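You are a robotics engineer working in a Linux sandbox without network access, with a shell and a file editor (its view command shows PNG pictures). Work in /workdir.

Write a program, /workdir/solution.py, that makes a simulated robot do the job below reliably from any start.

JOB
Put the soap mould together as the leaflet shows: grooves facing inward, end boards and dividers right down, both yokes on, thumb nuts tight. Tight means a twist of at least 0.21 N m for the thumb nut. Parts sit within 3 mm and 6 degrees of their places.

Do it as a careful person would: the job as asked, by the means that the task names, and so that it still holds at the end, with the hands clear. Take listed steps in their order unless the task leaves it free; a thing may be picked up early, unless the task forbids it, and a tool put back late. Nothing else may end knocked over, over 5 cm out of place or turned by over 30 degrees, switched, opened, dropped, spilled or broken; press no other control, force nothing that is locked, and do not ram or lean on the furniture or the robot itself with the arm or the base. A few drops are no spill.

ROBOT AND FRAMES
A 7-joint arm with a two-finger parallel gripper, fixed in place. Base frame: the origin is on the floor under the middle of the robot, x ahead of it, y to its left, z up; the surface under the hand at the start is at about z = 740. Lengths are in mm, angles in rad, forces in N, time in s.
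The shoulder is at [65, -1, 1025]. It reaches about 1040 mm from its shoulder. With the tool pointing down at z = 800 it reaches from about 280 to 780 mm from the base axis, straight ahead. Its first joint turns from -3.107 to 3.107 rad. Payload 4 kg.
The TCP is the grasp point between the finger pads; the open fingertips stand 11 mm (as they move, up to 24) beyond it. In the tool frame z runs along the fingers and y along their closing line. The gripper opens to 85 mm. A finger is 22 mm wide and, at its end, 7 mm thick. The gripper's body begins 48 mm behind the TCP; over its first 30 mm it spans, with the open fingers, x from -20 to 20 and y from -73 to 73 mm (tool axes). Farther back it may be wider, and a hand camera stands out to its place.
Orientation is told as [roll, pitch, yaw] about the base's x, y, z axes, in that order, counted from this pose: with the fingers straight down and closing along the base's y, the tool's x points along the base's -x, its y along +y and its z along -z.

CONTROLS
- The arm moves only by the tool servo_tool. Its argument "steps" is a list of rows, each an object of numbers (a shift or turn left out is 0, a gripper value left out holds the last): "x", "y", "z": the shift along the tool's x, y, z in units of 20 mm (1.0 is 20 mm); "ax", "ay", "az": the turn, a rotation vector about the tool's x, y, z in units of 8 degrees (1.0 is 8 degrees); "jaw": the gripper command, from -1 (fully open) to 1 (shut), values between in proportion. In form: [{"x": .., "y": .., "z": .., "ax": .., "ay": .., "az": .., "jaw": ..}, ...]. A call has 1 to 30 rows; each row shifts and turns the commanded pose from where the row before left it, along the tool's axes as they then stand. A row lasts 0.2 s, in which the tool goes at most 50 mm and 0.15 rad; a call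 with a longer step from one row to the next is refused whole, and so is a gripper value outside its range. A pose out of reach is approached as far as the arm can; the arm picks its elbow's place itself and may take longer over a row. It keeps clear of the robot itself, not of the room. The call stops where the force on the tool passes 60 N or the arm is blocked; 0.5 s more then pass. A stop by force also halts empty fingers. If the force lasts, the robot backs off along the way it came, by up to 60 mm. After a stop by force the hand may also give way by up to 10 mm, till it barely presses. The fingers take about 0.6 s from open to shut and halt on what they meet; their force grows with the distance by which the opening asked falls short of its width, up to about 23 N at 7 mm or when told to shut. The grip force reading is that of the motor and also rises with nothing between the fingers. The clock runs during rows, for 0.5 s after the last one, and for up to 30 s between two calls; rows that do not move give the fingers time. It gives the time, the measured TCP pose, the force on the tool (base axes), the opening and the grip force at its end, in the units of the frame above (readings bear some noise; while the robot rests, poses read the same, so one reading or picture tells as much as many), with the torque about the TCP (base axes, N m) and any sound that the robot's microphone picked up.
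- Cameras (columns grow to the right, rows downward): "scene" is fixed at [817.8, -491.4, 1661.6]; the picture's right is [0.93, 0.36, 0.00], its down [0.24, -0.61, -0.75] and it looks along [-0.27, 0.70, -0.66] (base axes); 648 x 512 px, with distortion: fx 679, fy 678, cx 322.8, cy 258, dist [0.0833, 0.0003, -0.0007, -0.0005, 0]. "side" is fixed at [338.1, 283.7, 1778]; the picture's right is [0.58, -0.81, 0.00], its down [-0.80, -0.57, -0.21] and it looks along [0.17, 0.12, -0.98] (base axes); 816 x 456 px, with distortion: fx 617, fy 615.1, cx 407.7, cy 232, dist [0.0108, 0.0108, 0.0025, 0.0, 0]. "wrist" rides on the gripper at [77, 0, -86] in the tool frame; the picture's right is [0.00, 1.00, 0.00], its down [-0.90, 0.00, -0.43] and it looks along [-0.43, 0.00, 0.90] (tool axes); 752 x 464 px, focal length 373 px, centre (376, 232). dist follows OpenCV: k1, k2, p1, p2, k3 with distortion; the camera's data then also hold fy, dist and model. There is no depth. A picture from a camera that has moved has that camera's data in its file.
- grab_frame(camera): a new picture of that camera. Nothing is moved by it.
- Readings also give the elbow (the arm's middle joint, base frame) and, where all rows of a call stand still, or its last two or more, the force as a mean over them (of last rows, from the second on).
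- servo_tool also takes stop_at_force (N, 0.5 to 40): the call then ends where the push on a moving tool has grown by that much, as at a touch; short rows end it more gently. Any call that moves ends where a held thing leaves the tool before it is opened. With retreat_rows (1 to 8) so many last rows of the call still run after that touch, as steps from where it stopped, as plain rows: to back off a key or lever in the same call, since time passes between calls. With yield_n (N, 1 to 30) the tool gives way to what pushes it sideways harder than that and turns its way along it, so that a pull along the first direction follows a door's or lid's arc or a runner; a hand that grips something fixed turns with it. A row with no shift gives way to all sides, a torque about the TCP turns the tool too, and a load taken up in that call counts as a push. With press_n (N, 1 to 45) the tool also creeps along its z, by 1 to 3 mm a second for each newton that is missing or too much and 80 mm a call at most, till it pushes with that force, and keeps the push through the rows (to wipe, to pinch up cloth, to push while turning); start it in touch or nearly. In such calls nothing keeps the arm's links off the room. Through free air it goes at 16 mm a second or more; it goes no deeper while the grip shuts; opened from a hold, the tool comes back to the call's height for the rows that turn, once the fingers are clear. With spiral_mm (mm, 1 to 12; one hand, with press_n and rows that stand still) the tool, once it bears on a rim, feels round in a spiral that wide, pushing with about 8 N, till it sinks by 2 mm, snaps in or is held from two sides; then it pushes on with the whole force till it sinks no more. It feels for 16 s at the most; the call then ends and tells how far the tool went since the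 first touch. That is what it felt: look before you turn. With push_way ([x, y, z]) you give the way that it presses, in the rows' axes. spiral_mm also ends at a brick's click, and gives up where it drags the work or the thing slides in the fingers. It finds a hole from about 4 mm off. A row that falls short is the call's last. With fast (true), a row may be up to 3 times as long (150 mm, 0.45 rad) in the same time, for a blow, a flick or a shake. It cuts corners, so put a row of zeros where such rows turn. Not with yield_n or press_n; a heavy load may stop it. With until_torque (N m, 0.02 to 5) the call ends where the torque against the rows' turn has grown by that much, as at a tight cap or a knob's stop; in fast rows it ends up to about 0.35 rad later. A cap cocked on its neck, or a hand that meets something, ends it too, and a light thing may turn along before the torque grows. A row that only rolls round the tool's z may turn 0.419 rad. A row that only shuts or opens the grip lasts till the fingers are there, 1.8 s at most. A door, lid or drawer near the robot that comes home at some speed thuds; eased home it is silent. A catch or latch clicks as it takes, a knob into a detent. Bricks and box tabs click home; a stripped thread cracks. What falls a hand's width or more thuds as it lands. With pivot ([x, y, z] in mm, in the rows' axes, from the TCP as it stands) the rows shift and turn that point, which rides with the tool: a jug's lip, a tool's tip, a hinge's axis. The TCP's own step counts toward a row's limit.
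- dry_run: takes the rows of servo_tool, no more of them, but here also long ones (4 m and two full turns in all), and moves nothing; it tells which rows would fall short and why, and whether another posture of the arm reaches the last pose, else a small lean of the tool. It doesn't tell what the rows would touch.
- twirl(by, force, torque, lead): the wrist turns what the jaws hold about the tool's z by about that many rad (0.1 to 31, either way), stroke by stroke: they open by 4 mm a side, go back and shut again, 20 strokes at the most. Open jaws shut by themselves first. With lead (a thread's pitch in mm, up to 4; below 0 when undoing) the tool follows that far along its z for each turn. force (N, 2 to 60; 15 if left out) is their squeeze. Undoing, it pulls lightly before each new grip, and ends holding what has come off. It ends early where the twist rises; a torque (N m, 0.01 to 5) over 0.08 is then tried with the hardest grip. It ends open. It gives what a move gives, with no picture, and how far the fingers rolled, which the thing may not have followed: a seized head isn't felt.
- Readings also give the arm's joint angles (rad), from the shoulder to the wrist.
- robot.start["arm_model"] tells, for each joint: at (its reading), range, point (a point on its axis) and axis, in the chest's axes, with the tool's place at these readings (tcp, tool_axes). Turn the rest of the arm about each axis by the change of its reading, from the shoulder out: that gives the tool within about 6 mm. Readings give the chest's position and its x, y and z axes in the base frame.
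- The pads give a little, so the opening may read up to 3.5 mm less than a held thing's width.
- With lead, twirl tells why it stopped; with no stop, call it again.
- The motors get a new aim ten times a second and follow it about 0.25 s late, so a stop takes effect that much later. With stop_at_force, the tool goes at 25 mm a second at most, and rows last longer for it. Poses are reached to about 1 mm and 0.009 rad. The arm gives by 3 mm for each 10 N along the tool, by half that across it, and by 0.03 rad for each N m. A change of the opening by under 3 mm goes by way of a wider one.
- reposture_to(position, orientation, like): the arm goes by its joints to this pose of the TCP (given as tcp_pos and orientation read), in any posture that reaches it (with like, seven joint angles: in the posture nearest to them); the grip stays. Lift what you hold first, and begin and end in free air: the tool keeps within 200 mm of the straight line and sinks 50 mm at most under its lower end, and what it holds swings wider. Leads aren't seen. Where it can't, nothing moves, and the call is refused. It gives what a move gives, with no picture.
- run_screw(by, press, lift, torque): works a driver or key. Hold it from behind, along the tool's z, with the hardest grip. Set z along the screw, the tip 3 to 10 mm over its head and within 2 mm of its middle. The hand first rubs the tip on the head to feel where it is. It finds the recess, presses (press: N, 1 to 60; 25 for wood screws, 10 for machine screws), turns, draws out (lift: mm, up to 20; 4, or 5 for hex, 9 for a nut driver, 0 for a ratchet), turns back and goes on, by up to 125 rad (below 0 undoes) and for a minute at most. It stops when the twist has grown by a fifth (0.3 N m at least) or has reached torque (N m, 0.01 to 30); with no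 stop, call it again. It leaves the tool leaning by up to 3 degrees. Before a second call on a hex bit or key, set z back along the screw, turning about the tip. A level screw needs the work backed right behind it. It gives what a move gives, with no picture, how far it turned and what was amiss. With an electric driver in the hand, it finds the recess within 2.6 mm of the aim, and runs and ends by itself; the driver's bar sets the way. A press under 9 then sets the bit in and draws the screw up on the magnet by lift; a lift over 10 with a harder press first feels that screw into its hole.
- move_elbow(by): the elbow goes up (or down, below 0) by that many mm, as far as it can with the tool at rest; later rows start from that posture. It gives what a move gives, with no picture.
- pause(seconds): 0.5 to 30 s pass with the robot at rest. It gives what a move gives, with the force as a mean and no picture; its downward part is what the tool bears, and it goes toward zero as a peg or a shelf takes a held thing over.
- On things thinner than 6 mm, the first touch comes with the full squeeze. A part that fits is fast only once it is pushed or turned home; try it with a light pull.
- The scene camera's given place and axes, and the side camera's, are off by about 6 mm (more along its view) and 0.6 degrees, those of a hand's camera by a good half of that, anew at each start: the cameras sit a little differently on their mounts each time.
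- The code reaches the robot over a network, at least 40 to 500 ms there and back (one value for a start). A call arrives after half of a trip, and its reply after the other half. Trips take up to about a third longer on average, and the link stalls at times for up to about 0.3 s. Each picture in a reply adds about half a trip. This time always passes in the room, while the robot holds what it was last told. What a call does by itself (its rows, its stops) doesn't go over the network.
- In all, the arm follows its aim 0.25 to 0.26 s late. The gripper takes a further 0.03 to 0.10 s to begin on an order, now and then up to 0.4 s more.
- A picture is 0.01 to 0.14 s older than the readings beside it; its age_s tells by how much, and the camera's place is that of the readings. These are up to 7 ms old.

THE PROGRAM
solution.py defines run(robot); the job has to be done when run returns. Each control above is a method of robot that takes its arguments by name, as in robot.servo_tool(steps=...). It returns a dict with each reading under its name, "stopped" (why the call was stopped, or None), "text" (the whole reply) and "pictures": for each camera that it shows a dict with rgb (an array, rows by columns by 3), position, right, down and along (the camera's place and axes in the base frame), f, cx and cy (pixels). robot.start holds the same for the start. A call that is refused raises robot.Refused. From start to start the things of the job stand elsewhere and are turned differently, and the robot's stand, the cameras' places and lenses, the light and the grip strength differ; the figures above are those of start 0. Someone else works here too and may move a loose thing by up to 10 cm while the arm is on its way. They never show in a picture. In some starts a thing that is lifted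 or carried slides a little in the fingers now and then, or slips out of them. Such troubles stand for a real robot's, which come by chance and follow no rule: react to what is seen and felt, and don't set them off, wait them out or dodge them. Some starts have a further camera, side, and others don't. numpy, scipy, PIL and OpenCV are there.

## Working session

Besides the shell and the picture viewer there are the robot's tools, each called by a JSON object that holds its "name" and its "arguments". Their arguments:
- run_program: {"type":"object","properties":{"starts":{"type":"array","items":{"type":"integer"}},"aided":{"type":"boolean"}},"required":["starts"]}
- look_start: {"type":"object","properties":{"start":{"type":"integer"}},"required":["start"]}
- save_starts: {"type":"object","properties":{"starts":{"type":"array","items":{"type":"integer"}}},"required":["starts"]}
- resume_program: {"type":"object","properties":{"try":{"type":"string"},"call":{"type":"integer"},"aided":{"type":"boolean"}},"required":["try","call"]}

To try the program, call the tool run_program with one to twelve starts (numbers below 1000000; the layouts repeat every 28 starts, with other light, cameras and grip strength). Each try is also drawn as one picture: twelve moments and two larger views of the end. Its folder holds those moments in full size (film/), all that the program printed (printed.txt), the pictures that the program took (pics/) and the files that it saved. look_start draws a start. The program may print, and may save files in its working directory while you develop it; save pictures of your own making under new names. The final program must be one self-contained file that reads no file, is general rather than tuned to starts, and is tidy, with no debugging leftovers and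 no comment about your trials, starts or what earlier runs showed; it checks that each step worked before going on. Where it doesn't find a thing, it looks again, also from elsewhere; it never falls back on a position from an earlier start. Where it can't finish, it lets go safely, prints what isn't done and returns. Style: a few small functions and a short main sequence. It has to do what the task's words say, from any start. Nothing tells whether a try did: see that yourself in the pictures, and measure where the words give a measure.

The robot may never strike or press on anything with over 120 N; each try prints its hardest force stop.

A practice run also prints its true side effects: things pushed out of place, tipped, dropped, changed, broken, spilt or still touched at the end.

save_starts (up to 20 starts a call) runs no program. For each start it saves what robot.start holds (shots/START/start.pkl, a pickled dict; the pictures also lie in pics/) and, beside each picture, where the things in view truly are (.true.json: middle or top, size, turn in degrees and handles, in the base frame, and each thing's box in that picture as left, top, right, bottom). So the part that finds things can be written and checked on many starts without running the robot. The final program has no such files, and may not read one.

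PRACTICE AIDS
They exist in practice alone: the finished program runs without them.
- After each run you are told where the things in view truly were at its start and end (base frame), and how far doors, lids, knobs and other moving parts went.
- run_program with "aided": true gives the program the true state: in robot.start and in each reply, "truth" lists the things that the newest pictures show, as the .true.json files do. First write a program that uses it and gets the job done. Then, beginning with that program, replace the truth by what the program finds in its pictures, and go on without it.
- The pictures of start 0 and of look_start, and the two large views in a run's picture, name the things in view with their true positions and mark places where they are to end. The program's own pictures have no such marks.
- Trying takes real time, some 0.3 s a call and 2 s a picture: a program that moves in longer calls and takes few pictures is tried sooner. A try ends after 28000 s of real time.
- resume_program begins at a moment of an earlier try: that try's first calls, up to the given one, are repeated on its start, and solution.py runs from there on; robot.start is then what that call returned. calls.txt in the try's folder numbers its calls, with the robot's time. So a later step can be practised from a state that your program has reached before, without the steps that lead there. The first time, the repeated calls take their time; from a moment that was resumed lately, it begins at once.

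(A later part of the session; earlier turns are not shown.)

```bash
cd /workdir; cat src/f_handle.py src/g_main.py
```

```text
# ---------------------------------------------------------------- handling parts

# start, goal: the part's poses; grasp: the tool's pose in the part's frame; play: how much wider the fingers open
Plan = collections.namedtuple("Plan", "start grasp width play goal")

PROP = 0.73    # the slope at which a fallen side is leant on the base
NUDGES = [(0, 0), (0, 1), (0, -1), (1, 0), (-1, 0), (1, 1), (-1, -1), (1, -1), (-1, 1)]


def holds_of(shape, T, seating):
    """(frame, width, places along its x, depths with their costs) of the ways to hold the part that lies at T.

    The fingers close along the frame's y and reach down its z. For seating only the usual hold will do."""
    places = {YOKE: (0, 14, -14, 29, -29), SIDE: (0,) if seating else (0, 45, -45, 85, -85)}.get(shape, (0,))
    depths = [(8, 0), (5, 0.8), (3, 2), (1, 5)] + ([(-4, 6)] if shape is SIDE else [])
    face_up = spin(x=-np.sign(T[2, 1]) * np.pi / 2)
    if shape is YOKE and abs(T[2, 1]) > 0.7:
        yield shift(z=-shape.pinch) @ face_up @ shift(z=6), 10, places, depths
    elif shape is YOKE and T[2, 2] < -0.7:    # feet up it is held near an end, so that it can swing past the hand
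        yield shift(z=-13), shape.size[1], (29, -29), depths
    else:
        yield shift(z=-shape.pinch), shape.size[1], places, depths
    if shape is NUT and T[2, 2] < -0.7:
        yield spin(x=np.pi) @ shift(z=1.5), shape.size[1], places, None
    if shape in BOARDS and not seating:
        yield shift(*shape.middle), shape.size[1], places, ((0, 1), (-8, 2), (-16, 3))
        rim = shift(*shape.middle) @ face_up @ shift(z=shape.size[1] / 2 - {SIDE: 4.5, END: 6.5, DIVIDER: 3.7}[shape])
        yield rim, WALL, places, None
        if shape is not SIDE:
            yield rim @ spin(z=np.pi / 2), shape.size[0], places, None


def grasps_of(shape, T, seating):
    """(cost, plan without a goal) for the ways to take the part at T."""
    for frame, width, places, depths in holds_of(shape, T, seating):
        for along, side, lean in itertools.product(places, (0, np.pi), np.arange(-31, 32) / 10):
            corner = 0 if depths else 11 * np.sin(lean)    # at a rim it is the fingertips' corner that reaches down
            rise = abs(corner) * (1 - abs(corner) / 11)
            grasp = frame @ hand_pose((along, 0, rise), side, lean) @ shift(corner, 0, -reach_of_tips(width))
            effort = strain(T @ grasp) + abs(along) / 14 if depths or abs(lean) < 1 else np.inf
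            for (depth, cost), play in itertools.product(depths or [(0, 0)], (12, 7)) if effort < np.inf else ():
                yield effort + cost + (play < 12), Plan(T, grasp @ shift(z=depth), width, play, None)


def crowding(tool, opening, things):
    """The cost of having the hand there; infinite where it would touch one of the things."""
    room = clearance(apply(tool, hand_points(opening)), things).min()
    return max(0.0, 2.5 - room) ** 2 if room > 0 else np.inf


def plan_for(shape, T, goals, things, missed, seating=False):
    """The easiest way to bring the part at T to one of the goals with the hand clear of the things, or None.

    Grips like those that missed before are the last choice."""
    turns = shape.alike[:max(1, len(shape.alike) // 2)]
    options = [option for turn in turns for option in grasps_of(shape, T @ turn, seating)]
    best, choice = np.inf, None
    for cost, plan in sorted(options, key=lambda option: option[0]):
        if cost >= best:
            break
        cost += crowding(plan.start @ plan.grasp, plan.width + plan.play, things)
        cost += 10 * sum(np.less(apart(plan.start @ plan.grasp, tool), (10, 0.4)).all() for tool in missed)
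        for goal in [goal @ inv(T) @ plan.start for goal in goals if cost < best]:
            total = cost + strain(goal @ plan.grasp)
            if total < best:
                total += crowding(goal @ plan.grasp, plan.width + 3, things)
            if total < best:
                best, choice = total, plan._replace(goal=goal)
    return choice


def on_bench(shape, attitudes, mould):
    """Poses in those attitudes, at any heading, on the free bench before the mould."""
    poses, gap = [], 7 * (shape is NUT)    # leaning fingers reach lower than a nut
    for attitude, yaw in itertools.product(attitudes, np.arange(12) * np.pi / 6):
        T = mould @ pose((0, -160, 0), (0, 0, yaw)) @ placed(attitude, (0, 0, 0)) @ shift(*-shape.middle)
        poses.append(shift(z=BENCH + gap - apply(T, shape.points)[:, 2].min()) @ T)
    return [T for T in poses if apply(inv(mould) @ T, shape.points)[:, 1].max() < -80]


def propped(mould):
    """Poses of a side that leans on the base's front edge, top upward."""
    foot = mould @ shift(0, -65 - 30 / np.tan(PROP), -30) @ spin(x=PROP - np.pi / 2) @ shift(0, -6, WALL)
    return [foot, foot @ REVERSED]


def ways_out(shape, T, mould):
    """Lists of poses, the best first, in which to set down a part that can't go to its seat as it lies."""
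    if shape in BOARDS:
        yield on_bench(shape, [UPRIGHT], mould)
        yield propped(mould) if shape is SIDE else []
        turns = np.outer([0.5, -0.5], T[:3, 0]) if T[2, 2] < -0.8 else []
    elif T[2, 2] < -0.8:
        turns = [(T @ turn)[:3, 1] * (1.7 if shape is NUT else 1.9) for turn in shape.alike]
    else:
        turns = [unit(np.cross(T[:3, 2], UP)) * min(tilt_of(T), 0.96)]
    yield on_bench(shape, [spin(*turn) @ T for turn in turns], mould)    # let go, it tips over the rest of the way


def pick_up(arm, shape, plan, built):
    """Take the part, after a last look from close by."""
    arm.left = plan.start
    arm.travel(plan.start @ plan.grasp @ shift(z=-55))
    slack = np.abs(plan.start[:3, :3].T) @ [[3, 0.005], [3, 0.005], [0.3, 0.03]]
    floor = floor_of(shape) if tilt_of(plan.start) < 0.3 else 0.0
    T, score = best_fit(shape, [plan.start], [arm.view()], slack.T.ravel(), (6, 4, 2, 1), built, floor)
    note("  hover", show(T), score)
    if score < shape.sure - 0.2:
        raise Trouble("the %s is not where it was seen" % shape.name)
    goal = T @ plan.grasp
    arm.grip(plan.width + plan.play)
    arm.settle(goal @ shift(z=-shape.pinch - 16))
    blocked = not arm.move(goal, 4, stop_at_force=4) and apart(arm.tool, goal)[0] > 3
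    if not blocked:
        arm.grip(0)
    note("  gripped", blocked, brief(arm.reading))
    if blocked or not -3.5 < arm.opening - plan.width < 2:
        raise Trouble("the fingers missed the %s" % shape.name)
    error = inv(arm.tool) @ goal    # the pads leave only the errors in their own plane
    arm.held = pose(error[:3, 3] * [1, 0, 1], turn_of(error) * [0, 1, 0]) @ inv(plan.grasp)
    arm.load, arm.grip_width = shape, arm.opening
    arm.move(shift(z=20) @ arm.aim, 8)


def check_hold(arm, bumped):
    """Measure anew how the load sits between the fingers. It may have slid; after a bump it may have turned too."""
    shape = arm.load.favouring(arm.held[1, :3], round(100 / np.clip(arm.opening, 4, 8)))
    views, T = [arm.view()], arm.tool @ arm.held
    upward, closing = np.abs(T[2, :3]), np.abs(arm.held[1, :3])
    guesses = [shift(z=-slide) @ T for slide in np.arange(0, SLIDE if arm.load is SIDE else 18, 4)]
    found, score = best_fit(shape, guesses, views, [*1 + 2 * upward - closing / 2, *0.003 - 0.0025 * closing], CLOSING)
    if bumped:
        guesses = [arm.tool @ spin(y=turn) @ arm.held for turn in (-0.2, -0.1, 0, 0.1, 0.2)]
        turned, better = best_fit(shape, guesses, views, [*3 - 2.5 * closing, *0.003 + 0.1 * closing], CLOSING)
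        if better > score + 0.08:
            found, score = turned, better
    note("  hold", (inv(T) @ found)[:3, 3], turn_of(inv(T) @ found) * 100, round(score, 2))
    if score > 0.35:
        arm.held = inv(arm.tool) @ found


def sink(arm, height, stride, force):
    """Lower the load toward that height till it meets the force. Gives the height that it came to."""
    arm.move(shift(z=height - (arm.tool @ arm.held)[2, 3]) @ arm.aim, stride, stop_at_force=force)
    return (arm.tool @ arm.held)[2, 3]


def wiggle(arm, angle):
    """Press the load down lightly and slide it to and fro. Gives the height that it came to."""
    swings = np.r_[1:4, 3:-4:-1, -3:1] * 1.1
    offsets = [apply(spin(z=angle + turn), [swing, 0, 0]) for turn in (0, np.pi / 2) for swing in swings]
    arm.follow([shift(*offset) @ arm.aim for offset in offsets], press_n=3, push_way=(-arm.tool[2, :3]).tolist())
    return (arm.tool @ arm.held)[2, 3]


def lower_into(arm, seat, depth, nudge=1.3, on_stud=False):
    """Set the load into its seat by feel; it may first meet something `depth` above it. Where it does, try beside."""
    level, floor = spin(z=heading(seat[:, 0])), seat[2, 3]
    arm.travel(shift(z=depth + SLIDE) @ seat @ inv(arm.held))
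    for count, (x, y) in enumerate(NUDGES):
        arm.move(shift(z=floor + depth + SLIDE - (arm.tool @ arm.held)[2, 3]) @ arm.aim, 12)
        check_hold(arm, bumped=count > 0)
        arm.settle(shift(*apply(level, [nudge * x, nudge * y, depth + 3])) @ seat @ inv(arm.held))
        height = sink(arm, floor + depth - 5, 2, 3.5)
        entered = height < floor + depth - 1.5
        for force in (5,) if on_stud else (5, 9):
            if height > floor + 1.5 and (entered or count > 1):
                height = sink(arm, floor - 6, 4, force)
        note("  lowered", (x, y), entered, (inv(seat) @ arm.tool @ arm.held)[:3, 3], arm.reading["force"])
        for turn in range(5 if entered else 2):
            if on_stud and height > floor + 2.5:
                height = wiggle(arm, turn * 0.8)
                note("  wiggled", (inv(seat) @ arm.tool @ arm.held)[:3, 3], arm.reading["force"])
        if height < floor + min(depth / 2, 13):    # that far in, it drops the rest of the way
            return
    raise Trouble("the %s does not go into its place" % arm.load.name)


def let_go(arm, opening):
    """Open only so far, draw back, then open fully."""
    arm.grip(opening)
    arm.move(arm.aim @ shift(z=-45), 15)
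    arm.grip(85)


def carry(arm, shape, plan, built, depth, **options):
    """Carry the plan out. If the part doesn't go in, it is put back."""
    try:
        pick_up(arm, shape, plan, built)
        lower_into(arm, plan.goal, depth, **options)
    except Trouble:
        if arm.load:
            lower_into(arm, plan.start, SLOT_DEPTH)
        raise
    finally:
        let_go(arm, max(arm.opening, plan.width) + 5)


def push_upright(arm, mould):
    """Push the foot of the side that leans on the base toward it, till the side stands."""
    before, against = (mould @ hand_pose((0, y, reach_of_tips(85) - 27), -np.pi / 2) for y in (-130, -90))
    arm.travel(before @ shift(z=-25))
    arm.move(before, 4, stop_at_force=4)
    arm.move(against, 2, stop_at_force=8)
    arm.move(before, 3)


def sightings(arm, shape, seat, built):
    """The part's pose in the frame of its seat, for each of two rounds of pictures that shows it there."""
    guesses = [seat, shift(z=7) @ seat]
    if shape is NUT:
        guesses += [T @ spin(z=np.pi / 10) for T in guesses]
    if shape is YOKE:
        guesses.append(seat @ shift(z=-10) @ spin(x=np.pi))
    for turns in ((-0.7, 0.7), (-1.4, 0, 1.4)):
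        views = [arm.look(seat[:3, 3], 190, bearing(seat[:3, 3]) + turn) for turn in turns]
        T, score = best_fit(shape, guesses, views, [3, 3, 4, 0.05, 0.05, 0.1], CLOSING, built, BENCH + 31)
        note("  seated", (inv(seat) @ T)[:3, 3], turn_of(inv(seat) @ T) * 100, round(score, 2))
        if score > shape.sure - 0.15:
            yield inv(seat) @ T


def seated(arm, shape, seat, built):
    """Whether pictures show the part in its seat. A board may lean as far as its groove lets it."""
    return any(norm(apply(T, shape.middle) - shape.middle) < 2.8 and tilt_of(T) < 0.12
               for T in sightings(arm, shape, seat, built))
# ---------------------------------------------------------------- the job

# In the leaflet's order: the part, one of its two seats, how far above it the part enters, where to look first.
STEPS = [(SIDE, shift(0, -SLOT_Y, WALL - SLOT_DEPTH), SLOT_DEPTH, (-280, -50)),
         (END, pose((END_X, 0, WALL), (0, 0, np.pi / 2)), WALL - SLOT_DEPTH, (270, -50)),
         (DIVIDER, pose((DIVIDER_X, 0, WALL), (0, 0, np.pi / 2)), WALL - SLOT_DEPTH, (270, -50)),
         (YOKE, pose((STUD_X, 0, 57), (0, 0, np.pi / 2)), 25, (-280, -50)),
         (NUT, shift(STUD_X, 0, 79.5), 7.5, (270, -50))]
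NUT_HOME = 72.0                  # height of a nut's top when it bears on its yoke
TIGHT = 0.21                     # N m


def plan_onward(shape, T, seat, mould, things, missed):
    """A plan that brings the part to its seat, else one that leaves it more upright, or None."""
    plan = None
    if shape is NUT or tilt_of(T) < 0.8:
        plan = plan_for(shape, T, [seat @ turn for turn in shape.alike], things, missed, seating=True)
    for goals in ways_out(shape, T, mould):
        plan = plan or goals and plan_for(shape, T, goals, things, missed)
    return plan or None


def choose_plan(shape, T, seat, mould, things, missed):
    """A plan that takes the part onward, else one that lays it on the free bench so that it can be taken onward."""
    plan = plan_onward(shape, T, seat, mould, things, missed)
    if not plan:
        nearest = max(np.vstack([T[:3, :3].T, -T[:3, :3].T]), key=lambda axis: axis[2])
        level = spin(*unit(np.cross(nearest, UP)) * np.arccos(min(nearest[2], 1))) @ T
        goals = [goal for goal in on_bench(shape, [level], mould) if plan_onward(shape, goal, seat, mould, things, [])]
        plan = plan_for(shape, T, goals, things, missed)
    plan = plan or plan_for(shape, T, on_bench(shape, [T], mould), things, missed)
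    if not plan:
        raise Trouble("the fingers have no room beside the %s" % shape.name)
    return plan


def run_down(arm, lowest):
    """Twirl the nut on till it takes the twist twice in a row. Tells whether it did."""
    stops = 0
    for count in range(9):
        arm.call("twirl", by=2 if stops or count > 2 else 15, lead=PITCH, torque=TIGHT + 0.08)
        note("  twirl", arm.reading["text"].split("]]")[-1].replace("\n", " "), arm.tool[2, 3] - lowest)
        stops = stops + 1 if "torque asked for" in str(arm.reading["stopped"]) else 0
        if stops == 2 or arm.tool[2, 3] < lowest:
            break
    return stops == 2


def tighten(arm, seat, built):
    """Run the nut down its stud till it is tight on the yoke. Gives False if the nut has come off."""
    home = placed(seat, np.r_[seat[:2, 3], built[0][1][2, 3] + NUT_HOME])
    tips, opening = reach_of_tips(NUT.size[1]), NUT.size[1] + 12
    for _ in range(4):
        T = next(sightings(arm, NUT, home, built), None)
        if T is None:
            return False
        nut = home @ pose((0, 0, max(T[2, 3], 0)), (0, 0, heading(T[:, 0])))
        goal = min((nut @ turn @ hand_pose((0, 0, tips - 11), 0) for turn in NUT.alike), key=strain)
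        arm.travel(goal @ shift(z=-25))
        arm.grip(opening)
        arm.settle(goal @ shift(z=-15))
        arm.move(goal, 4, stop_at_force=5)
        tight = run_down(arm, home[2, 3] + tips - 13)
        let_go(arm, opening)
        if tight and seated(arm, NUT, home, built):
            return True
    raise Trouble("the thumb nut does not get tight")


def move_part(arm, shape, plan, seat, depth, built):
    """Carry out a plan, be it to the seat or to the bench."""
    mould = built[0][1]
    if apart(plan.goal, seat)[0] < 1:
        carry(arm, shape, plan, built, depth, on_stud=shape in (YOKE, NUT))
    else:
        carry(arm, shape, plan, built, 20, nudge=50)
        if shape is SIDE and any(np.allclose(plan.goal, T) for T in propped(mould)):
            push_upright(arm, mould)


def add_part(arm, shape, place, depth, near, built, racks):
    """Find a loose part, set it into its place in the mould, and add it to what is built."""
    missed = []
    for attempt in range(12):
        mould, seat = built[0][1], built[0][1] @ place
        T, beside = find(arm, shape, built, racks, near, arm.left if attempt else None)
        plan = choose_plan(shape, T, seat, mould, built + beside + arm.room, missed)
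        note("  plan", plan.grasp[:3, 3], plan.grasp[:3, 2], plan.width, show(inv(mould) @ plan.goal), len(arm.robot.log))
        try:
            move_part(arm, shape, plan, seat, depth, built)
        except Trouble as trouble:
            print("Trying again:", trouble)
            note("TROUBLE", trouble, len(arm.robot.log), brief(arm.reading))
            missed.append(plan.start @ plan.grasp)
        if norm((arm.left - seat)[:2, 3]) < 30 and seated(arm, shape, seat, built):
            if shape is not NUT or tighten(arm, seat, built):
                built.append((shape, seat))
                return
        follow_base(arm, built)
    raise Trouble("the %s could not be set in" % shape.name)


def assemble(arm, to_do):
    """Go through the leaflet's steps, striking each part from the list once it is in."""
    mould = find_base(arm)
    built, racks, arm.room = [(BASE, mould)], {}, [(ROOM, mould)]
    for shape, place, depth, near in STEPS:
        for turn in (REVERSED, UPRIGHT):
            add_part(arm, shape, turn @ place, depth, near, built, racks)
            to_do.pop(0)


def run(robot):
    arm = Arm(robot)
    to_do = ["the %s %s" % (which, step[0].name) for step in STEPS for which in ("first", "second")]
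    try:
        assemble(arm, to_do)
        print("The mould is together and both thumb nuts are tight.")
    except Trouble as trouble:
        print("Stopped: %s. Not done: %s." % (trouble, ", ".join(to_do)))
    try:
        arm.travel(arm.lifted(arm.aim))
    except Trouble as trouble:
        print("The hand may not be clear:", trouble)
```

```bash
cd /workdir; cat src/b_shapes.py src/e_find.py
```

```text
# ---------------------------------------------------------------- models of the parts

def loop(corners):
    return list(zip(corners, corners[1:] + corners[:1]))


def oblong(x0, x1, y0, y1, z):
    return loop([(x0, y0, z), (x1, y0, z), (x1, y1, z), (x0, y1, z)])


def outline(length, width):
    return oblong(-length / 2, length / 2, -width / 2, width / 2, 0)


def ring(radius, z, sides=16, x=0.0):
    angles = np.arange(sides) * 2 * np.pi / sides
    return loop([(x + radius * np.cos(a), radius * np.sin(a), z) for a in angles])


def cage(lower, upper):
    """Two outlines and the edges between their corners."""
    return lower + upper + [(a[0], b[0]) for a, b in zip(lower, upper)]


def prism(outline, top):
    """The convex solid over an outline, as half-spaces (normals, offsets)."""
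    a, b = np.array(outline, float).transpose(1, 0, 2)
    normals = unit(np.cross(b - a, UP))
    return np.vstack([normals, UP, -UP]), np.r_[(normals * a).sum(1), top, -a[0, 2]]


def block(x0, x1, y0, y1, z0, z1):
    return prism(oblong(x0, x1, y0, y1, z0), z1)


def dots(lines, step, least=1):
    """Points along the lines, and the lines' directions at them."""
    points, ways = [], []
    for a, b in np.array(lines, float):
        count = max(least, round(norm(b - a) / step))
        points += [a + (b - a) * (i + 0.5) / count for i in range(count)]
        ways += [unit(b - a)] * count
    return np.array(points), np.array(ways)


class Shape:
    """A thing's edges and convex solids. Its frame lies in the middle of its top face, x along its length."""

    def __init__(self, name, size, lines, solids, step, pinch=0.0, folds=2, sure=0.6):
        self.name, self.size, self.lines, self.solids = name, np.array(size, float), lines, solids
        self.points, self.ways = dots(lines, step)
        self.middle = np.array([0, 0, -self.size[2] / 2])
        self.pinch = pinch                                                # how far under the top it is held
        self.sure = sure                                                  # the least score of a true fit
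        self.alike = [spin(z=2 * np.pi * k / folds) for k in range(folds)]    # turns that leave it as it is

    def counting(self, counts):
        """The shape with each of its edge points counted so many times."""
        shape = copy.copy(self)
        shape.points, shape.ways = (np.repeat(a, counts, 0) for a in (self.points, self.ways))
        return shape

    def top(self, T):
        """Only the edges of the faces that look upward at the pose T."""
        axis = np.argmax(np.abs(T[2, :3]))
        heights = self.points[:, axis] * np.sign(T[2, axis])
        return self.counting((heights > heights.max() - (7.5 if T[2, 2] < -0.7 else 0.5)) & (self.ways[:, axis] == 0))

    def favouring(self, way, times):
        """The shape with more weight on the edges that run that way."""
        return self.counting(np.where(np.abs(self.ways @ way) > 0.9, times, 1))


def plate(name, width, pinch):
    """An end board or a divider. Its two lower corners are cut off."""
    corners = [(33.5, 0), (33.5, 2 - WALL), (31.5, -WALL), (-31.5, -WALL), (-33.5, 2 - WALL), (-33.5, 0)]
    lines = cage(*[loop([(x, y, z) for x, z in corners]) for y in (-width / 2, width / 2)])
    return Shape(name, (67, width, WALL), lines, [block(-33.5, 33.5, -width / 2, width / 2, -WALL, 0)], 1.5, pinch)


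def rack(length, slots):
    """A board with two rows of slots, each slot given by its ends and its width."""
    lines = outline(length, 200)
    lines += [line for a, b, width in slots for y in (0, 55) for line in oblong(a, b, y - width / 2, y + width / 2, 0)]
    return Shape("rack", (length, 200, 12), lines, [block(-length / 2, length / 2, -100, 100, -12, 0)], 4)


def mould_base():
    """Its solids leave the two slots for the sides free."""
    lines = outline(250, 130)
    solids = [block(-125, 125, -65, 65, -30, -SLOT_DEPTH), block(-125, 125, 7 - SLOT_Y, SLOT_Y - 7, -30, 0)]
    for sign in (-1, 1):
        lines += ring(3, STUD_TOP, 12, sign * STUD_X)
        solids += [prism(ring(4, 0, 8, sign * STUD_X), STUD_TOP),
                   block(*sorted((sign * 106, sign * 125)), -65, 65, -30, 0),
                   block(-125, 125, *sorted((sign * (SLOT_Y + 7), sign * 65)), -30, 0)]
    return Shape("mould base", (250, 130, 30), lines, solids, 3)


def grooved_side():
    """The grooves face +y."""
    lines = cage(oblong(-105, 105, -6, 2, -WALL), oblong(-105, 105, -6, 2, 0))
    solids = [block(-105, 105, -6, 2, -WALL, 0)]
    cuts = [-105, -END_X - 4.4, -END_X + 4.4, -DIVIDER_X - 2.4, -DIVIDER_X + 2.4]
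    cuts += [-x for x in cuts[::-1]]
    for a, b in zip(cuts[::2], cuts[1::2]):
        lines += oblong(a + 1.5, b - 1.5, 2, 6, 0)[1:] + [((a, 6, -WALL), (b, 6, -WALL))]
        lines += [((x, 6, -WALL), (x, 6, -4)) for x in (a, b)]
        solids += [block(a, b, 2, 6, -WALL, -3), block(a + 1.5, b - 1.5, 2, 6, -WALL, 0)]
    return Shape("grooved side", (210, 12, WALL), lines, solids, 2.5, pinch=20, folds=1)


def clamp_yoke():
    lines = oblong(-52, 52, -11, 11, 0) + oblong(-42.5, 42.5, -11, 11, -10) + ring(5, 0) + ring(5, -10)
    solids = [block(-52, 52, -11, 11, -10, 0)]
    for a, b in ((-52, -45), (45, 52)):
        feet = oblong(a, b, -11, 11, -17)
        lines += feet + [(p, (*p[:2], 0 if abs(p[0]) == 52 else -10)) for p, _ in feet]
        solids.append(block(a, b, -11, 11, -17, -10))
    return Shape("clamp yoke", (104, 22, 17), lines, solids, 2, pinch=5, sure=0.57)


def thumb_nut():
    lines = cage(ring(14.6, -10.3, 10), ring(14.6, 0, 10)) + ring(4.5, 0) + ring(8, -15) + ring(4.5, -15)
    solids = [prism(ring(14.6, -10.3, 10), 0), prism(ring(8, -15), -10.3)]
    return Shape("thumb nut", (30, 28.5, 15), lines, solids, 1.5, pinch=5, folds=10, sure=0.52)


BASE, SIDE, YOKE, NUT = mould_base(), grooved_side(), clamp_yoke(), thumb_nut()
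END, DIVIDER = plate("end board", 8, 7), plate("divider", 4, 18)
BOARDS = (SIDE, END, DIVIDER)
LONG_RACK, SQUARE_RACK = rack(250, [(-106, 106, 14)]), rack(200, [(-84.5, -15.5, 10), (15, 84, 6)])

# What the hand keeps out of, in the mould's frame: the wall at the bench's end and the leaflet that leans behind.
ROOM = types.SimpleNamespace(solids=[block(-2000, -565, -2000, 2000, -100, 2000),
                                     (np.array([(0, -0.9, 0.43), UP]), np.array([-195, 250]))])


def reach_of_tips(opening):
    """How far the fingertips stand beyond the TCP; they swing on links of 57 mm."""
    return np.sqrt(57.15 ** 2 - (opening / 2 - 5.4) ** 2) - 32.5


def finger_solids(opening):
    tip, y = reach_of_tips(opening), opening / 2
    boxes = [(12, y, y + 9, tip - 40, tip + 1), (20, y + 3, y + 36, -70, tip - 34)]
    return [block(-x, x, *sorted((s * a, s * b)), z0, z1) for x, a, b, z0, z1 in boxes for s in (-1, 1)]


@functools.lru_cache(64)
def hand_points(opening):
    """Points on the outside of the fingers, the gripper and its camera, in the tool frame."""
    tip, y, wide = reach_of_tips(opening), opening / 2, 62 + opening / 8
    cuts = [(11, y, y + 7.5, tip - d) for d in (0, 4, 8)] + [(13, y, y + 12, tip - d) for d in range(14, 40, 5)]
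    cuts += [(19, y, y + 26, tip - 48), (20, y, y + 34, tip - 60), (20, 0, wide, -65), (38, 0, wide, -90)]
    half = dots([line for x, a, b, z in cuts for line in oblong(-x, x, a, b, z)], 4)[0]
    half = np.vstack([half, [(x, b, tip) for x in (-11, 11) for b in (y, y + 7.5)]])
    camera = dots([((x, -48, -72), (x, 48, -72)) for x in np.linspace(50, 105, 11)], 5.5)[0]
    wrist = dots(ring(48, -150) + ring(50, -300), 10)[0]
    return np.vstack([half, half * [1, -1, 1], camera, wrist])


def clearance(points, things):
    """About how far each point stays from the bench and from the things (shape, pose)."""
    room = [points[:, 2] - BENCH]
    for shape, T in things:
        local = apply(inv(T), points)
        room += [(normals @ local.T - offsets[:, None]).max(0) for normals, offsets in shape.solids]
    return np.min(room, 0)


def hidden(points, eye, solids):
    """Which points the solids hide from the eye."""
    out = np.zeros(len(points), bool)
    for normals, offsets in solids:
        room, rate = offsets[:, None] - 0.15 - normals @ points.T, normals @ (eye - points).T
        t = room / np.where(np.abs(rate) < 1e-9, 1e-9, rate)
        out |= np.where(rate < 0, t, 0).max(0) < np.where(rate >= 0, t, 1).min(0)
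    return out


# ---------------------------------------------------------------- finding things

UPRIGHT, REVERSED = np.eye(4), spin(z=np.pi)
RACKED = RACK - SLOT_DEPTH + WALL
CLOSING = (7, 5, 3, 2, 1)    # how far, in px, a fit from close by looks for edges, round by round

# How things show from above: the width of the outline, its height, and the poses that go with it.
OUTLINES = {
    SIDE: [(12, RACKED, [UPRIGHT, REVERSED])], END: [(8, RACKED, [UPRIGHT])], DIVIDER: [(4, RACKED, [UPRIGHT])],
    YOKE: [(22, BENCH + 23, [UPRIGHT]), (17, BENCH + 21, [spin(x=0.35), spin(x=-0.35)]),
           (10, BENCH + 24, [turn @ spin(x=np.pi / 2) @ shift(0, -11, 5) for turn in YOKE.alike])]}

# The attitudes in which parts may lie.
ATTITUDES = {
    SIDE: [UPRIGHT, REVERSED], END: [UPRIGHT], DIVIDER: [UPRIGHT],
    YOKE: [spin(x=roll) for roll in (0, 0.3, -0.3, np.pi / 2, -np.pi / 2, np.pi)] + [spin(y=0.13), spin(y=-0.13)],
    NUT: [spin(z=way * np.pi / 4) @ spin(y=tilt) @ spin(z=turn) for turn in (0, np.pi / 10)
          for tilt, ways in ((0, 1), (0.45, 8), (1.0, 8), (np.pi / 2, 8), (np.pi, 1)) for way in range(ways)]}

# Where to look from, in the mould's frame.
STATIONS = [(-280, -50), (270, -50), (-190, -120), (190, -130), (-380, -100), (370, -110), (0, -170), (0, 40)]


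def peaks_of(image, grid, least, spacing):
    """The grid's points at the image's peaks, highest first."""
    peaks = np.argwhere(image >= np.maximum(cv2.dilate(image, np.ones((spacing, spacing))), least))
    return [grid[i, j] for i, j in sorted(peaks, key=lambda peak: -image[tuple(peak)])]


def brown_patches(views):
    """Places at the height of the base's top that look brown in the views."""
    total = 0
    for view in views:
        image, valid, grid = view.from_above(np.array([0, 0, BENCH + 30]), 900, 5.0)
        red, green, blue = cv2.split(image)
        brown = np.clip((red / (green + 3) - 1.2) / 0.3, 0, 1) * (green > 0.85 * blue) * valid
        total += np.maximum(cv2.GaussianBlur(brown, (0, 0), 9) - 1.3 * cv2.GaussianBlur(brown, (0, 0), 25), 0)
    return peaks_of(total * (np.abs(norm(grid[..., :2], axis=-1) - 600) < 170), grid, 0.1, 41)


def brass_patches(views, centre, heights):
    """Places at one of the heights that look like brass in all the views."""
    layers, grids = [], []
    for height in heights:
        patches = []
        for view in views:
            image, valid, grid = view.from_above(np.r_[centre[:2], height], 220, 1.0)
            red, green, blue = cv2.split(image)
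            brass = np.clip((np.minimum(red / 1.05, green) / (blue + 4) - 1.4) / 0.4, 0, 1) * valid
            patches.append(cv2.GaussianBlur(brass, (0, 0), 8) - cv2.GaussianBlur(brass, (0, 0), 20))
        layers.append(np.mean(patches, 0))
        grids.append(grid)
    grid = np.take_along_axis(np.array(grids), np.argmax(layers, 0)[None, ..., None], 0)[0]
    return peaks_of(np.max(layers, 0), grid, 0.3 / len(views) ** 0.5, 25)


def best_fit(shape, guesses, views, slack, reaches, others=(), floor=0.0):
    """The pose that fits best, starting from each of the guesses, and its score."""
    def refined(T):
        if shape is not YOKE:
            return fit(shape, T, views, slack, reaches, others, floor)
        T, score = fit(shape.top(T), T, views, slack, reaches, others)    # its sides mirror the bench and hardly show
        return T, (score + fit(shape, T, views, slack, (2, 1), others)[1]) / 2
    return max(map(refined, guesses), key=lambda result: result[1])


def base_near(arm, place):
    """The base's pose, with y pointing away from the robot, or None. Calibrates the camera's mount on it."""
    views = [arm.look(place, 330, bearing(place), 0.3)]
    guesses = outline_search(views[0], place, outline(*BASE.size[:2]), 8, 2.0)
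    if not guesses:
        return None
    T, score = best_fit(BASE, guesses, views, [10, 10, 5, 0.01, 0.01, 0.05], (6, 4, 2, 1))
    note("base first", show(T), score)
    if score > 0.5:
        T = placed(spin(z=heading(T[:, 0]) + np.pi * (T[:2, 1] @ T[:2, 3] < 0)), np.r_[T[:2, 3], place[2]])
        views += [arm.look(T[:3, 3], 240, heading(T[:, 1]) + turn) for turn in (-np.pi / 2, 0, np.pi / 2)]
        T, score = fit(BASE, T, views, [10, 10, 1, 1e-4, 1e-4, 0.05], (12, 8, 5, 3, 2, 1, 1), calibrate=True)
        note("base", show(T), score)
        if score > 0.65:
            arm.mount = inv(views[0].given) @ views[0].camera
            return T


def find_base(arm):
    """The base's pose. The likeliest places in the pictures are visited; failing that, more pictures are taken."""
    views, start = [View(picture) for picture in arm.robot.start["pictures"].values()], bearing(arm.tool[:3, 3])
    for turn in (0.0, -0.6, 0.4, None):
        for place in [place for place in brown_patches(views) if abs(wrap(bearing(place) - start)) < 1.2][:2]:
            T = base_near(arm, place)
            if T is not None:
                return T
        if turn is not None:
            arm.travel(hand_pose(apply(spin(z=start + turn), [420, 0, BENCH + 300]), start + turn, 0.6))
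            views = [arm.view(), View(arm.robot.grab_frame(camera="scene")["pictures"]["scene"])]
    raise Trouble("the mould base was not found")


def follow_base(arm, built):
    """Measure the base anew. If it has been shifted, so has all that is built on it."""
    mould = built[0][1]
    views = [arm.look(mould[:3, 3], 280, heading(mould[:, 1]) + turn) for turn in (-1.4, 0, 1.4)]
    guesses = outline_search(views[1], mould[:3, 3], outline(*BASE.size[:2]), 8, 2.0)
    guesses = [mould] + [T if T[:3, 1] @ mould[:3, 1] > 0 else T @ REVERSED for T in guesses]
    for _ in range(2):
        T, score = best_fit(BASE, guesses, views, [10, 10, 0.01, 1e-4, 1e-4, 0.05], (8, 5, 3, 2, 1), built[1:])
        guesses = [T @ shift(x, y) for x in (-8, 0, 8) for y in (-8, 0, 8)]    # its foot may pass for its top edge
    note("base again", (inv(mould) @ T)[:3, 3], turn_of(inv(mould) @ T) * 100, round(score, 2))
    if score > 0.5 and np.greater(apart(T, mould), (1.2, 0.012)).any():
        built[:] = [(shape, T @ inv(mould) @ place) for shape, place in built]


def floor_of(shape):
    """The height under which a loose part is hidden by its slot."""
    return RACK + 1 if shape in BOARDS else 0.0


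def spot(shape, view, centre, built):
    """Likely poses of the shape round about the centre, the best first."""
    if shape is NUT:
        return [shift(*place) @ shift(z=3) for place in brass_patches([view], centre, [RACK + 5])]
    found = []
    for width, height, poses in OUTLINES[shape]:
        for level in outline_search(view, np.r_[centre[:2], height], outline(shape.size[0], width), 12, 1.0, built):
            guesses, slack = [level @ T for T in poses], [4, 4, 3, 0.02, 0.02, 0.05]
            found.append(best_fit(shape, guesses, [view], slack, (3, 2, 1), built, floor_of(shape)))
    note("spot", shape.name, [round(float(s), 2) for _, s in sorted(found, key=lambda result: -result[1])[:5]])
    return [T for T, score in sorted(found, key=lambda result: -result[1]) if score > 0.4]


def examine(arm, shape, T, view, built):
    """Look at a part, spotted in the view, from two sides. Gives its pose and how well it fits."""
    at, eye = apply(T, shape.middle), view.camera[:3, 3]
    views = [view] + [arm.look(at, 190, bearing(at) + turn) for turn in (-0.8, 0.8)]
    give, rises = {NUT: 0.2, YOKE: 0.1}.get(shape, 0.05), (0,) if shape is NUT else (0, -8, 8)
    guesses = [pose(at + rise * (eye - at) / (eye - at)[2], (0, 0, heading(T[:, 0]))) @ attitude @ shift(*-shape.middle)
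               for attitude in ATTITUDES[shape] for rise in rises]
    for _ in range(2):
        T, score = best_fit(shape, guesses, views, [4, 4, 4, give, give, give], CLOSING, built, floor_of(shape))
        guesses = [shift(z=up) @ T for up in (-12, -6, 0, 6, 12)]    # one edge may pass for the next
    return T, score


def loose(shape, T, built):
    """Whether a part can be at T, and is none of those already set in."""
    depth = -clearance(apply(T, shape.points), built)
    return depth.max() < 4.5 and np.mean(depth > -1) < 0.6


def racks_in(view, centre, mould):
    """The rack on that side of the mould as a list of (shape, pose), empty if the view doesn't show it."""
    rack, yaw = LONG_RACK if apply(inv(mould), centre)[0] < 0 else SQUARE_RACK, heading(mould[:, 0])
    levels = outline_search(view, np.r_[centre[:2], RACK], rack.lines, 1, 1.0, yaws=(yaw - 0.4, yaw + 0.4))
    fits = [fit(rack, T, [view], [4, 4, 0.01, 1e-4, 1e-4, 0.03], (3, 2, 1)) for T in levels]
    note("rack", [(show(T), score) for T, score in fits])
    return [(rack, T) for T, score in fits if score > 0.4]


def search(arm, shape, built, station):
    """A loose part that the view of this station shows and the rack beside it, or None."""
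    mould = built[0][1]
    centre, tried = apply(mould, [*station, 0]), []
    least = shape.sure - 0.05 if shape is DIVIDER else shape.sure    # standing, a divider shows little of itself
    view = arm.look(centre, 330, heading(mould[:, 1]), 0.3)
    for T in [T for T in spot(shape, view, centre, built) if loose(shape, shift(z=8) @ T, built)][:5]:
        if all(norm((T - other)[:2, 3]) > 15 for other in tried):
            tried.append(T)
            T, score = examine(arm, shape, T, view, built)
            note("examined", shape.name, show(T), score)
            if score > least and loose(shape, T, built):
                return T, racks_in(view, centre, mould)
    return None


def strays_in(views, shape, at, built):
    """The fits for a part that lies anyhow round about that point, the best and nearest first."""
    if shape is NUT:
        to_middle, turns = shift(z=5), ATTITUDES[NUT]
        places = [shift(*place) for place in brass_patches(views, at, BENCH + np.arange(10, 110, 6))[:3]]
    else:
        box = shape.size - (0, 0, 7 * (shape is YOKE))
        to_middle, turns = shift(z=box[2] / 2), [np.eye(4), *(spin(*np.pi * axis) for axis in np.eye(3))]
        places = box_search(views, box, built, at, 160 + box[0] / 2, 14)
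    fits = []
    for box_pose in places:
        guesses = [box_pose @ turn @ to_middle for turn in turns]
        T, score = best_fit(shape, guesses, views, [4, 4, 4] + [0.15] * 3, CLOSING, built)
        if shape is not NUT and score > 0.45:
            guesses = [T @ inv(to_middle) @ turn @ to_middle for turn in turns]
            T, score = best_fit(shape, guesses, views, [1, 1, 1] + [0.02] * 3, (2, 1), built)
        fits.append((T, score))
    fits = [(T, score) for T, score in fits if loose(shape, T, built)]
    return sorted(fits, key=lambda result: norm(result[0][:2, 3] - at[:2]) / 2000 - result[1])


def search_stray(arm, shape, built, racks, last, closer=True):
    """A part that has come down anyhow near the pose that it last had and the things beside it, or None."""
    at = np.r_[apply(last, shape.middle)[:2], BENCH + 30]
    views = [arm.look(at, 230, bearing(at) + turn) for turn in (-1.4, 0, 1.4)]
    fits = strays_in(views, shape, at, built)
    note("strays", shape.name, len(arm.robot.log), [(show(T), round(float(score), 2)) for T, score in fits[:3]])
    for T, score in [(T, score) for T, score in fits if score > shape.sure - 0.1 and loose(shape, T, racks)][:1]:
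        if shape is SIDE and T[2, 1] < -0.7 and T[:3, 0] @ last[:3, 0] < 0:    # its back doesn't tell which edge is up
            T = T @ shift(z=-WALL) @ spin(y=np.pi)
        if closer and (score < shape.sure or norm((apply(T, shape.middle) - at)[:2]) > 80):
            return search_stray(arm, shape, built, racks, T, closer=False)
        if score > shape.sure:
            return T, [(shape, other) for other, score in fits if score > 0.5 and norm((other - T)[:3, 3]) > 25
                       and loose(shape, T, [(shape, other)])]
    return None


def find(arm, shape, built, racks, near, last):
    """A loose part's pose and the things beside it. Racks that are seen are added to `racks`.

    The search begins where the hand last had a part, if it did, then near that place in the mould's frame."""
    mould, stations = built[0][1], sorted(STATIONS, key=lambda station: norm(np.subtract(station, near)))
    found = last is not None and search_stray(arm, shape, built, list(racks.items()), last)
    for station in stations:
        found = found or search(arm, shape, built, station)
    for station in stations:
        found = found or search_stray(arm, shape, built, list(racks.items()), mould @ shift(*station))
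    if not found:
        raise Trouble("no loose %s was found" % shape.name)
    racks.update((other, T) for other, T in found[1] if other is not shape)
    return found[0], list(racks.items()) + [thing for thing in found[1] if thing[0] is shape]
```

```bash
cd /workdir; cat src/c_vision.py; cat dev/build.sh dev/final.sh dev/full.py; cat tmp/p1.py | head -60
```

```text
# ---------------------------------------------------------------- pictures

EYE = shift(76.8, 0, -86.7) @ spin(y=-0.4445) @ spin(z=np.pi / 2)    # the hand camera in the tool frame


class View:
    """A picture with its camera. `mount` corrects the camera's given pose."""

    def __init__(self, picture, mount=np.eye(4), opening=None):
        axes = np.array([picture["right"], picture["down"], picture["along"]]).T
        self.given = pose(picture["position"], Rotation.from_matrix(axes).as_rotvec())
        self.camera, self.tool = self.given @ mount, self.given @ inv(EYE)
        self.focus = np.array([picture["f"], picture.get("fy", picture["f"])])
        self.centre = np.array([picture["cx"], picture["cy"]])
        self.bulge = picture.get("dist", [0.0])[0]
        self.fingers = [] if opening is None else finger_solids(opening)
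        self.rgb = cv2.GaussianBlur(np.float32(picture["rgb"]), (0, 0), 0.7)
        self.slopes = slopes_of(self.rgb)

    def pixels(self, points):
        q = apply(inv(self.camera), points)
        xy = q[..., :2] / np.maximum(q[..., 2:], 1.0)
        return xy * (1 + self.bulge * (xy ** 2).sum(-1, keepdims=True)) * self.focus + self.centre

    def shows(self, points, things=(), margin=4):
        """Which points lie in the picture, clear of the fingers and of the things (shape, pose)."""
        uv = self.pixels(points)
        free = ((uv > margin) & (uv < np.array(self.rgb.shape[1::-1]) - margin)).all(1)
        for solids, T in [(self.fingers, self.tool)] + [(s.solids, T) for s, T in things]:
            free &= ~hidden(apply(inv(T), points), apply(inv(T), self.camera[:3, 3]), solids)
        return free

    def from_above(self, centre, radius, step, others=()):
        """The picture laid on the level plane through centre (columns: x, rows: y), and where it is valid."""
        ticks = np.arange(-radius, radius, step)
        grid = centre + np.stack([*np.meshgrid(ticks, ticks), np.zeros((len(ticks),) * 2)], -1)
        coarse = grid[::4, ::4]
        valid = np.float32(self.shows(coarse.reshape(-1, 3), others)).reshape(coarse.shape[:2])
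        valid = cv2.erode(cv2.resize(valid, grid.shape[:2]), np.ones((5, 5)))
        return sample(self.rgb, self.pixels(grid)), valid, grid


def sample(image, uv):
    return cv2.remap(image, np.float32(uv), None, cv2.INTER_LINEAR, borderMode=cv2.BORDER_REPLICATE)


def slopes_of(image, blur=0.0):
    image = cv2.GaussianBlur(image, (0, 0), blur) if blur else image
    return [cv2.Sobel(image, cv2.CV_32F, *d, scale=1 / 8) for d in ((1, 0), (0, 1))]


def clearness(contrast, half):
    """From 0 to 1, with 0.5 at the contrast `half`."""
    square = np.maximum(contrast, 0) ** 2
    return square / (square + half ** 2)


def match_edges(view, points, ways, reach):
    """For each model point: the edge's normal in the picture, the px to the likeliest edge, its clearness."""
    uv = view.pixels(points)
    along = unit(view.pixels(points + 0.1 * ways) - uv)[:, None]
    normal = along[..., ::-1] * [-1, 1]
    offsets = np.arange(-2 * reach - 3.5, 2 * reach + 3.6, 0.5)
    spots = uv[:, None] + offsets[:, None] * normal
    gx, gy = (sum(sample(g, spots + k * along) for k in (-1, 1)) / 2 for g in view.slopes)
    slope, askew = (norm(gx * n[..., :1] + gy * n[..., 1:], axis=-1) for n in (normal, along))
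    a, b, c = slope[:, 5:-7], slope[:, 6:-6], slope[:, 7:-5]
    where = offsets[6:-6] + 0.25 * np.clip((a - c) / np.minimum(a - 2 * b + c, -1e-6), -1, 1)
    rise = b - np.maximum(np.minimum(slope[:, :-12], slope[:, 12:]), askew[:, 6:-6])    # shadows are soft
    strength = clearness(rise / (sample(view.rgb, spots[:, 6:-6]).mean(-1) + 25), 0.025) * (b >= a) * (b > c)
    best = np.arange(len(uv)), np.argmax(strength * b ** 0.3 * np.exp(-0.5 * (where / reach) ** 2), 1)
    return normal[:, 0], where[best], strength[best]


def visible_edges(shape, T, view, others, floor):
    """The shape's edge points that the view shows above the floor, and their directions."""
    points = apply(T, shape.points)
    keep = view.shows(points, [(shape, T), *others]) & (points[:, 2] > floor)
    keep &= norm(np.cross(shape.ways @ T[:3, :3].T, unit(points - view.camera[:3, 3])), axis=1) > 0.2
    return shape.points[keep], shape.ways[keep]


def fit(shape, T, views, slack, reaches=(4, 2.5, 1.5, 1), others=(), floor=0.0, calibrate=False):
    """Refine the pose T until the shape's edges lie on those in the views.

    slack is how far (3 shifts, 3 turns, in the part's frame) the truth may lie from T. With calibrate the
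    camera's mount is refined too. Gives the pose and the share of the visible edges that were found."""
    prior = np.diag(1 / np.r_[slack, [4, 4, 4, 0.01, 0.01, 0.01] if calibrate else [1e-6] * 6] ** 2)
    total = np.zeros(12)
    for reach in np.repeat(reaches, 2):
        lhs, rhs, found, across = prior.copy(), -prior @ total, [], []
        for view in views:
            points, ways = visible_edges(shape, T, view, others, floor)
            if len(points) < 5:
                continue
            normal, gap, strength = match_edges(view, apply(T, points), ways @ T[:3, :3].T, reach)
            to_camera = inv(view.camera) @ T
            q = apply(to_camera, points)
            g = np.c_[normal, -(normal * q[:, :2]).sum(1) / q[:, 2]] * view.focus[0] / q[:, 2:]
            h = g @ to_camera[:3, :3]
            rows = np.c_[h, np.cross(points, h), -g, -np.cross(q, g)]
            weight = strength / (1 + (1.5 * gap / reach) ** 2) ** 2 / reach ** 2
            lhs, rhs = lhs + rows.T * weight @ rows, rhs + rows.T @ (weight * gap)
            found.append(strength * np.exp(-0.5 * (gap / max(1.0, 0.6 * reach)) ** 2))
            across.append(np.abs(ways[:, 0]) < 0.9)
        if not found:
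            return T, 0.0
        step = np.linalg.solve(lhs, rhs)
        total, T = total + step, T @ pose(step[:3], step[3:6])
        for view in views if calibrate else ():
            view.camera = view.camera @ pose(step[6:9], step[9:])
    found, across = np.concatenate(found), np.concatenate(across)
    return T, np.sqrt(found.sum() / (len(found) + 15) * found[across].sum() / (across.sum() + 4))


def edge_maps(image):
    """For each of 16 directions, how clearly an edge runs that way through the image's points."""
    (gx, gy), soft = slopes_of(np.log(image + 12)), slopes_of(np.log(image + 12), 3)
    steep = np.sqrt((gx * gx + gy * gy).sum(-1)) + 1e-6
    sharp = clearness(steep - 1.3 * np.sqrt(np.square(soft).sum((0, -1))), 0.035)
    angles = np.float32(np.arange(16) * np.pi / 16)
    return [sharp * (norm(gy * np.cos(a) - gx * np.sin(a), axis=-1) / steep) ** 12 for a in angles]


def outline_search(view, centre, lines, count, step=1.0, others=(), yaws=(0, np.pi)):
    """The likeliest level poses of a flat outline round about the centre and at its height."""
    image, valid, grid = view.from_above(centre, 220, step, others)
    points, ways = dots(lines, 4 * step, least=7)
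    pad, size = int(norm(points, axis=1).max() / step) + 2, len(grid)
    maps = [np.pad(cv2.GaussianBlur(strength, (0, 0), 0.7) * valid + 0.2 * (1 - valid), pad, constant_values=0.2)
            for strength in edge_maps(image)]
    hits = []
    for yaw in np.arange(*yaws, 1.6 / pad):
        cells = np.round(apply(spin(z=yaw), points)[:, :2] / step).astype(int) + pad
        kinds = np.round((heading(ways.T) + yaw) * 16 / np.pi).astype(int) % 16
        votes = np.zeros((size, size), np.float32)
        for (x, y), kind in zip(cells, kinds):
            votes += maps[kind][y:y + size, x:x + size]
        peaks = np.argwhere(votes >= np.maximum(cv2.dilate(votes, np.ones((7, 7))), 0.3 * len(points)))
        peaks = peaks[np.argsort(-votes[tuple(peaks.T)])[:count]]
        hits += [(votes[i, j], grid[i, j], yaw) for i, j in peaks]
    poses = []
    for _, at, yaw in sorted(hits, key=lambda hit: -hit[0]):
        if all(norm(at - T[:3, 3]) > 6 * step or abs(np.sin(yaw - heading(T[:, 0]))) > 0.2 for T in poses):
            poses.append(pose(at, (0, 0, yaw)))
            if len(poses) == count:
                break
    return poses


def straight_edges(view):
    """The straight edges in the picture, each as the two rays to its ends."""
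    ends = cv2.createLineSegmentDetector().detect(np.uint8(np.sqrt(view.rgb[..., 0] * 255)))[0].reshape(-1, 2, 2)
    ends = ends[norm(ends[:, 0] - ends[:, 1], axis=1) > 25]
    return np.dstack([(ends - view.centre) / view.focus, np.ones((len(ends), 2))]) @ view.camera[:3, :3].T


def lines_in_space(views):
    """The lines that arise where each edge in one view is taken for each edge in another."""
    lines = []
    for (a, rays), (b, others) in itertools.permutations([(view, straight_edges(view)) for view in views], 2):
        normals = np.cross(others[:, 0], others[:, 1])
        depths = normals @ (b.camera - a.camera)[:3, 3] / (rays @ normals.T + 1e-9)
        lines += [(a.camera[:3, 3] + rays[:, :, None] * depths[..., None]).swapaxes(1, 2).reshape(-1, 2, 3)]
    return np.vstack(lines)


def support(view, maps, lines):
    """How well each of the lines lies on edges in the view."""
    a, b = np.moveaxis(view.pixels(lines), -2, 0)
    kinds = np.round(np.arctan2((b - a)[..., 1], (b - a)[..., 0]) * 16 / np.pi).astype(int) % 16
    spots = [np.clip(np.round(a + s * (b - a)), 0, np.array(maps.shape[:0:-1]) - 1).astype(int)
             for s in np.linspace(0.07, 0.93, 7)]
    return np.mean([maps[kinds, uv[..., 1], uv[..., 0]] for uv in spots], 0)


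def boxes_on(line, size):
    """Poses of a box, framed in its middle, with one of its long or upright edges on the line."""
    way = line[1] - line[0]
    along = spin(z=heading(way)) @ spin(y=-np.arcsin(unit(way)[2]))
    rolls = np.array([along @ spin(x=roll) for roll in np.arange(72) * np.pi / 36])
    anchors = [(end, turn @ shift(*size / 2 * corner)) for end, sign in enumerate((1, -1)) for y in (-1, 1)
               for turn, corner in ((np.eye(4), (sign, y, 1)), (spin(y=np.pi / 2), (1, y, sign)))]
    return np.vstack([shift(*line[end]) @ rolls @ anchor for end, anchor in anchors])


def new_edges(view, things):
    """The view's edge maps, blurred and without the edges of the things that are known."""
    maps = edge_maps(view.rgb)
    for shape, T in things:
        points, ways = visible_edges(shape, T, view, things, 0.0)
        for a, b in zip(*(view.pixels(apply(T, points + end * ways)) for end in (-1.5, 1.5))):
            for kind in round(heading(b - a) * 16 / np.pi) + np.arange(-1, 2):
                cv2.line(maps[kind % 16], np.int32(a.round()), np.int32(b.round()), 0.2, 4)
    return np.array([cv2.GaussianBlur(cv2.dilate(m, np.ones((3, 3))), (0, 0), 1.5) for m in maps])


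def box_search(views, size, things, centre, radius, count):
    """The likeliest poses of a box that lies anyhow among the things, round about the centre."""
    maps, lines = [new_edges(view, things) for view in views], lines_in_space(views)
    lengths = norm(lines[:, 0] - lines[:, 1], axis=1)
    near = (norm((lines - centre)[..., :2], axis=-1) < radius) & (lines[..., 2] < BENCH + 140)
    lines = lines[(lengths > 22) & (lengths < size[0] + 8) & near.all(1)]
    lines = lines[np.minimum(clearance(lines[:, 0], things), clearance(lines[:, 1], things)) > 1.5]
    votes = np.prod([0.1 + support(view, m, lines) for view, m in zip(views, maps)], 0)
    x, y, z = size / 2
    edges = np.array([edge for edge in cage(oblong(-x, x, -y, y, -z), oblong(-x, x, -y, y, z))
                      if norm(np.subtract(*edge)) > 15])
    hits, points = [], dots(edges, 8)[0]
    for line in lines[np.argsort(-votes)[:150]]:
        poses = boxes_on(line, size)
        there = np.einsum("pij,enj->peni", poses[:, :3, :3], edges) + poses[:, None, None, :3, 3]
        votes = np.prod([support(view, m, there).mean(1) for view, m in zip(views, maps)], 0)
        votes *= there[..., 2].min((1, 2)) > BENCH - 6
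        free = (i for i in np.argsort(-votes)[:8] if clearance(apply(poses[i], points), things).min() > -5)
        hits += [(votes[i], poses[i]) for i in itertools.islice(free, 1)]
    poses = []
    for _, T in sorted(hits, key=lambda hit: -hit[0]):
        if all(norm((T - other)[:3, 3]) > 3 for other in poses):
            poses.append(T)
    return poses[:count]


#!/bin/bash
cd /workdir; cat dev/drop.py dev/x3_body.py > dev/x3.py; cat src/*.py dev/rec.py dev/$1.py > solution.py; python3 dev/lint.py solution.py
#!/bin/bash
cd /workdir; cat src/*.py | grep -v '^ *note(' | python3 -c "
import sys; s=sys.stdin.read().rstrip('\n')+'\n'; open('${1:-solution.py}','w').write(s)"
python3 dev/lint.py ${1:-solution.py} x | grep -v ' top$'; awk 'length>120{print FILENAME":"FNR": "length": "$0}' ${1:-solution.py}; grep -n -e 'note(' -e 'show(' -e 'brief(' ${1:-solution.py}; wc -l ${1:-solution.py}
run=wrapped(run)
import sys; sys.path.insert(0,'dev')
from dbg import *
B=pose((446,-463,770),(0,0,np.radians(-135))); things=[(BASE,B),(ROOM,B)]
for sh,T in ((NUT,B@shift(0,-160,-30)@spin(x=np.pi)),(NUT,B@shift(0,-160,-16)@spin(x=np.pi/2)),(NUT,B@shift(0,-160,-16)@spin(x=-np.pi/2)),(NUT,B@shift(0,-160,-16)@spin(y=np.pi/2)@spin(z=0.314)),(NUT,B@shift(250,-130,-30)@spin(x=np.pi)),(NUT,B@shift(0,120,-30)@spin(x=np.pi)),(NUT,B@shift(0,-85,-30)@spin(x=np.pi)),(YOKE,B@shift(0,-160,-30)@spin(x=np.pi)),(YOKE,B@shift(-400,-100,-30)@spin(x=np.pi)),(YOKE,B@shift(0,-160,-30)@spin(z=1.57)@spin(x=np.pi))):
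    t0=time.time(); p=choose_plan(sh,T,B@STEPS[4 if sh is NUT else 3][1],B,things,[]); print('P',sh.name,show(inv(B)@T),'|',p.grasp[:3,3],(p.start@p.grasp)[:3,2],(p.goal@p.grasp)[:3,2],show(inv(B)@p.goal),round(time.time()-t0,1),flush=True)
```

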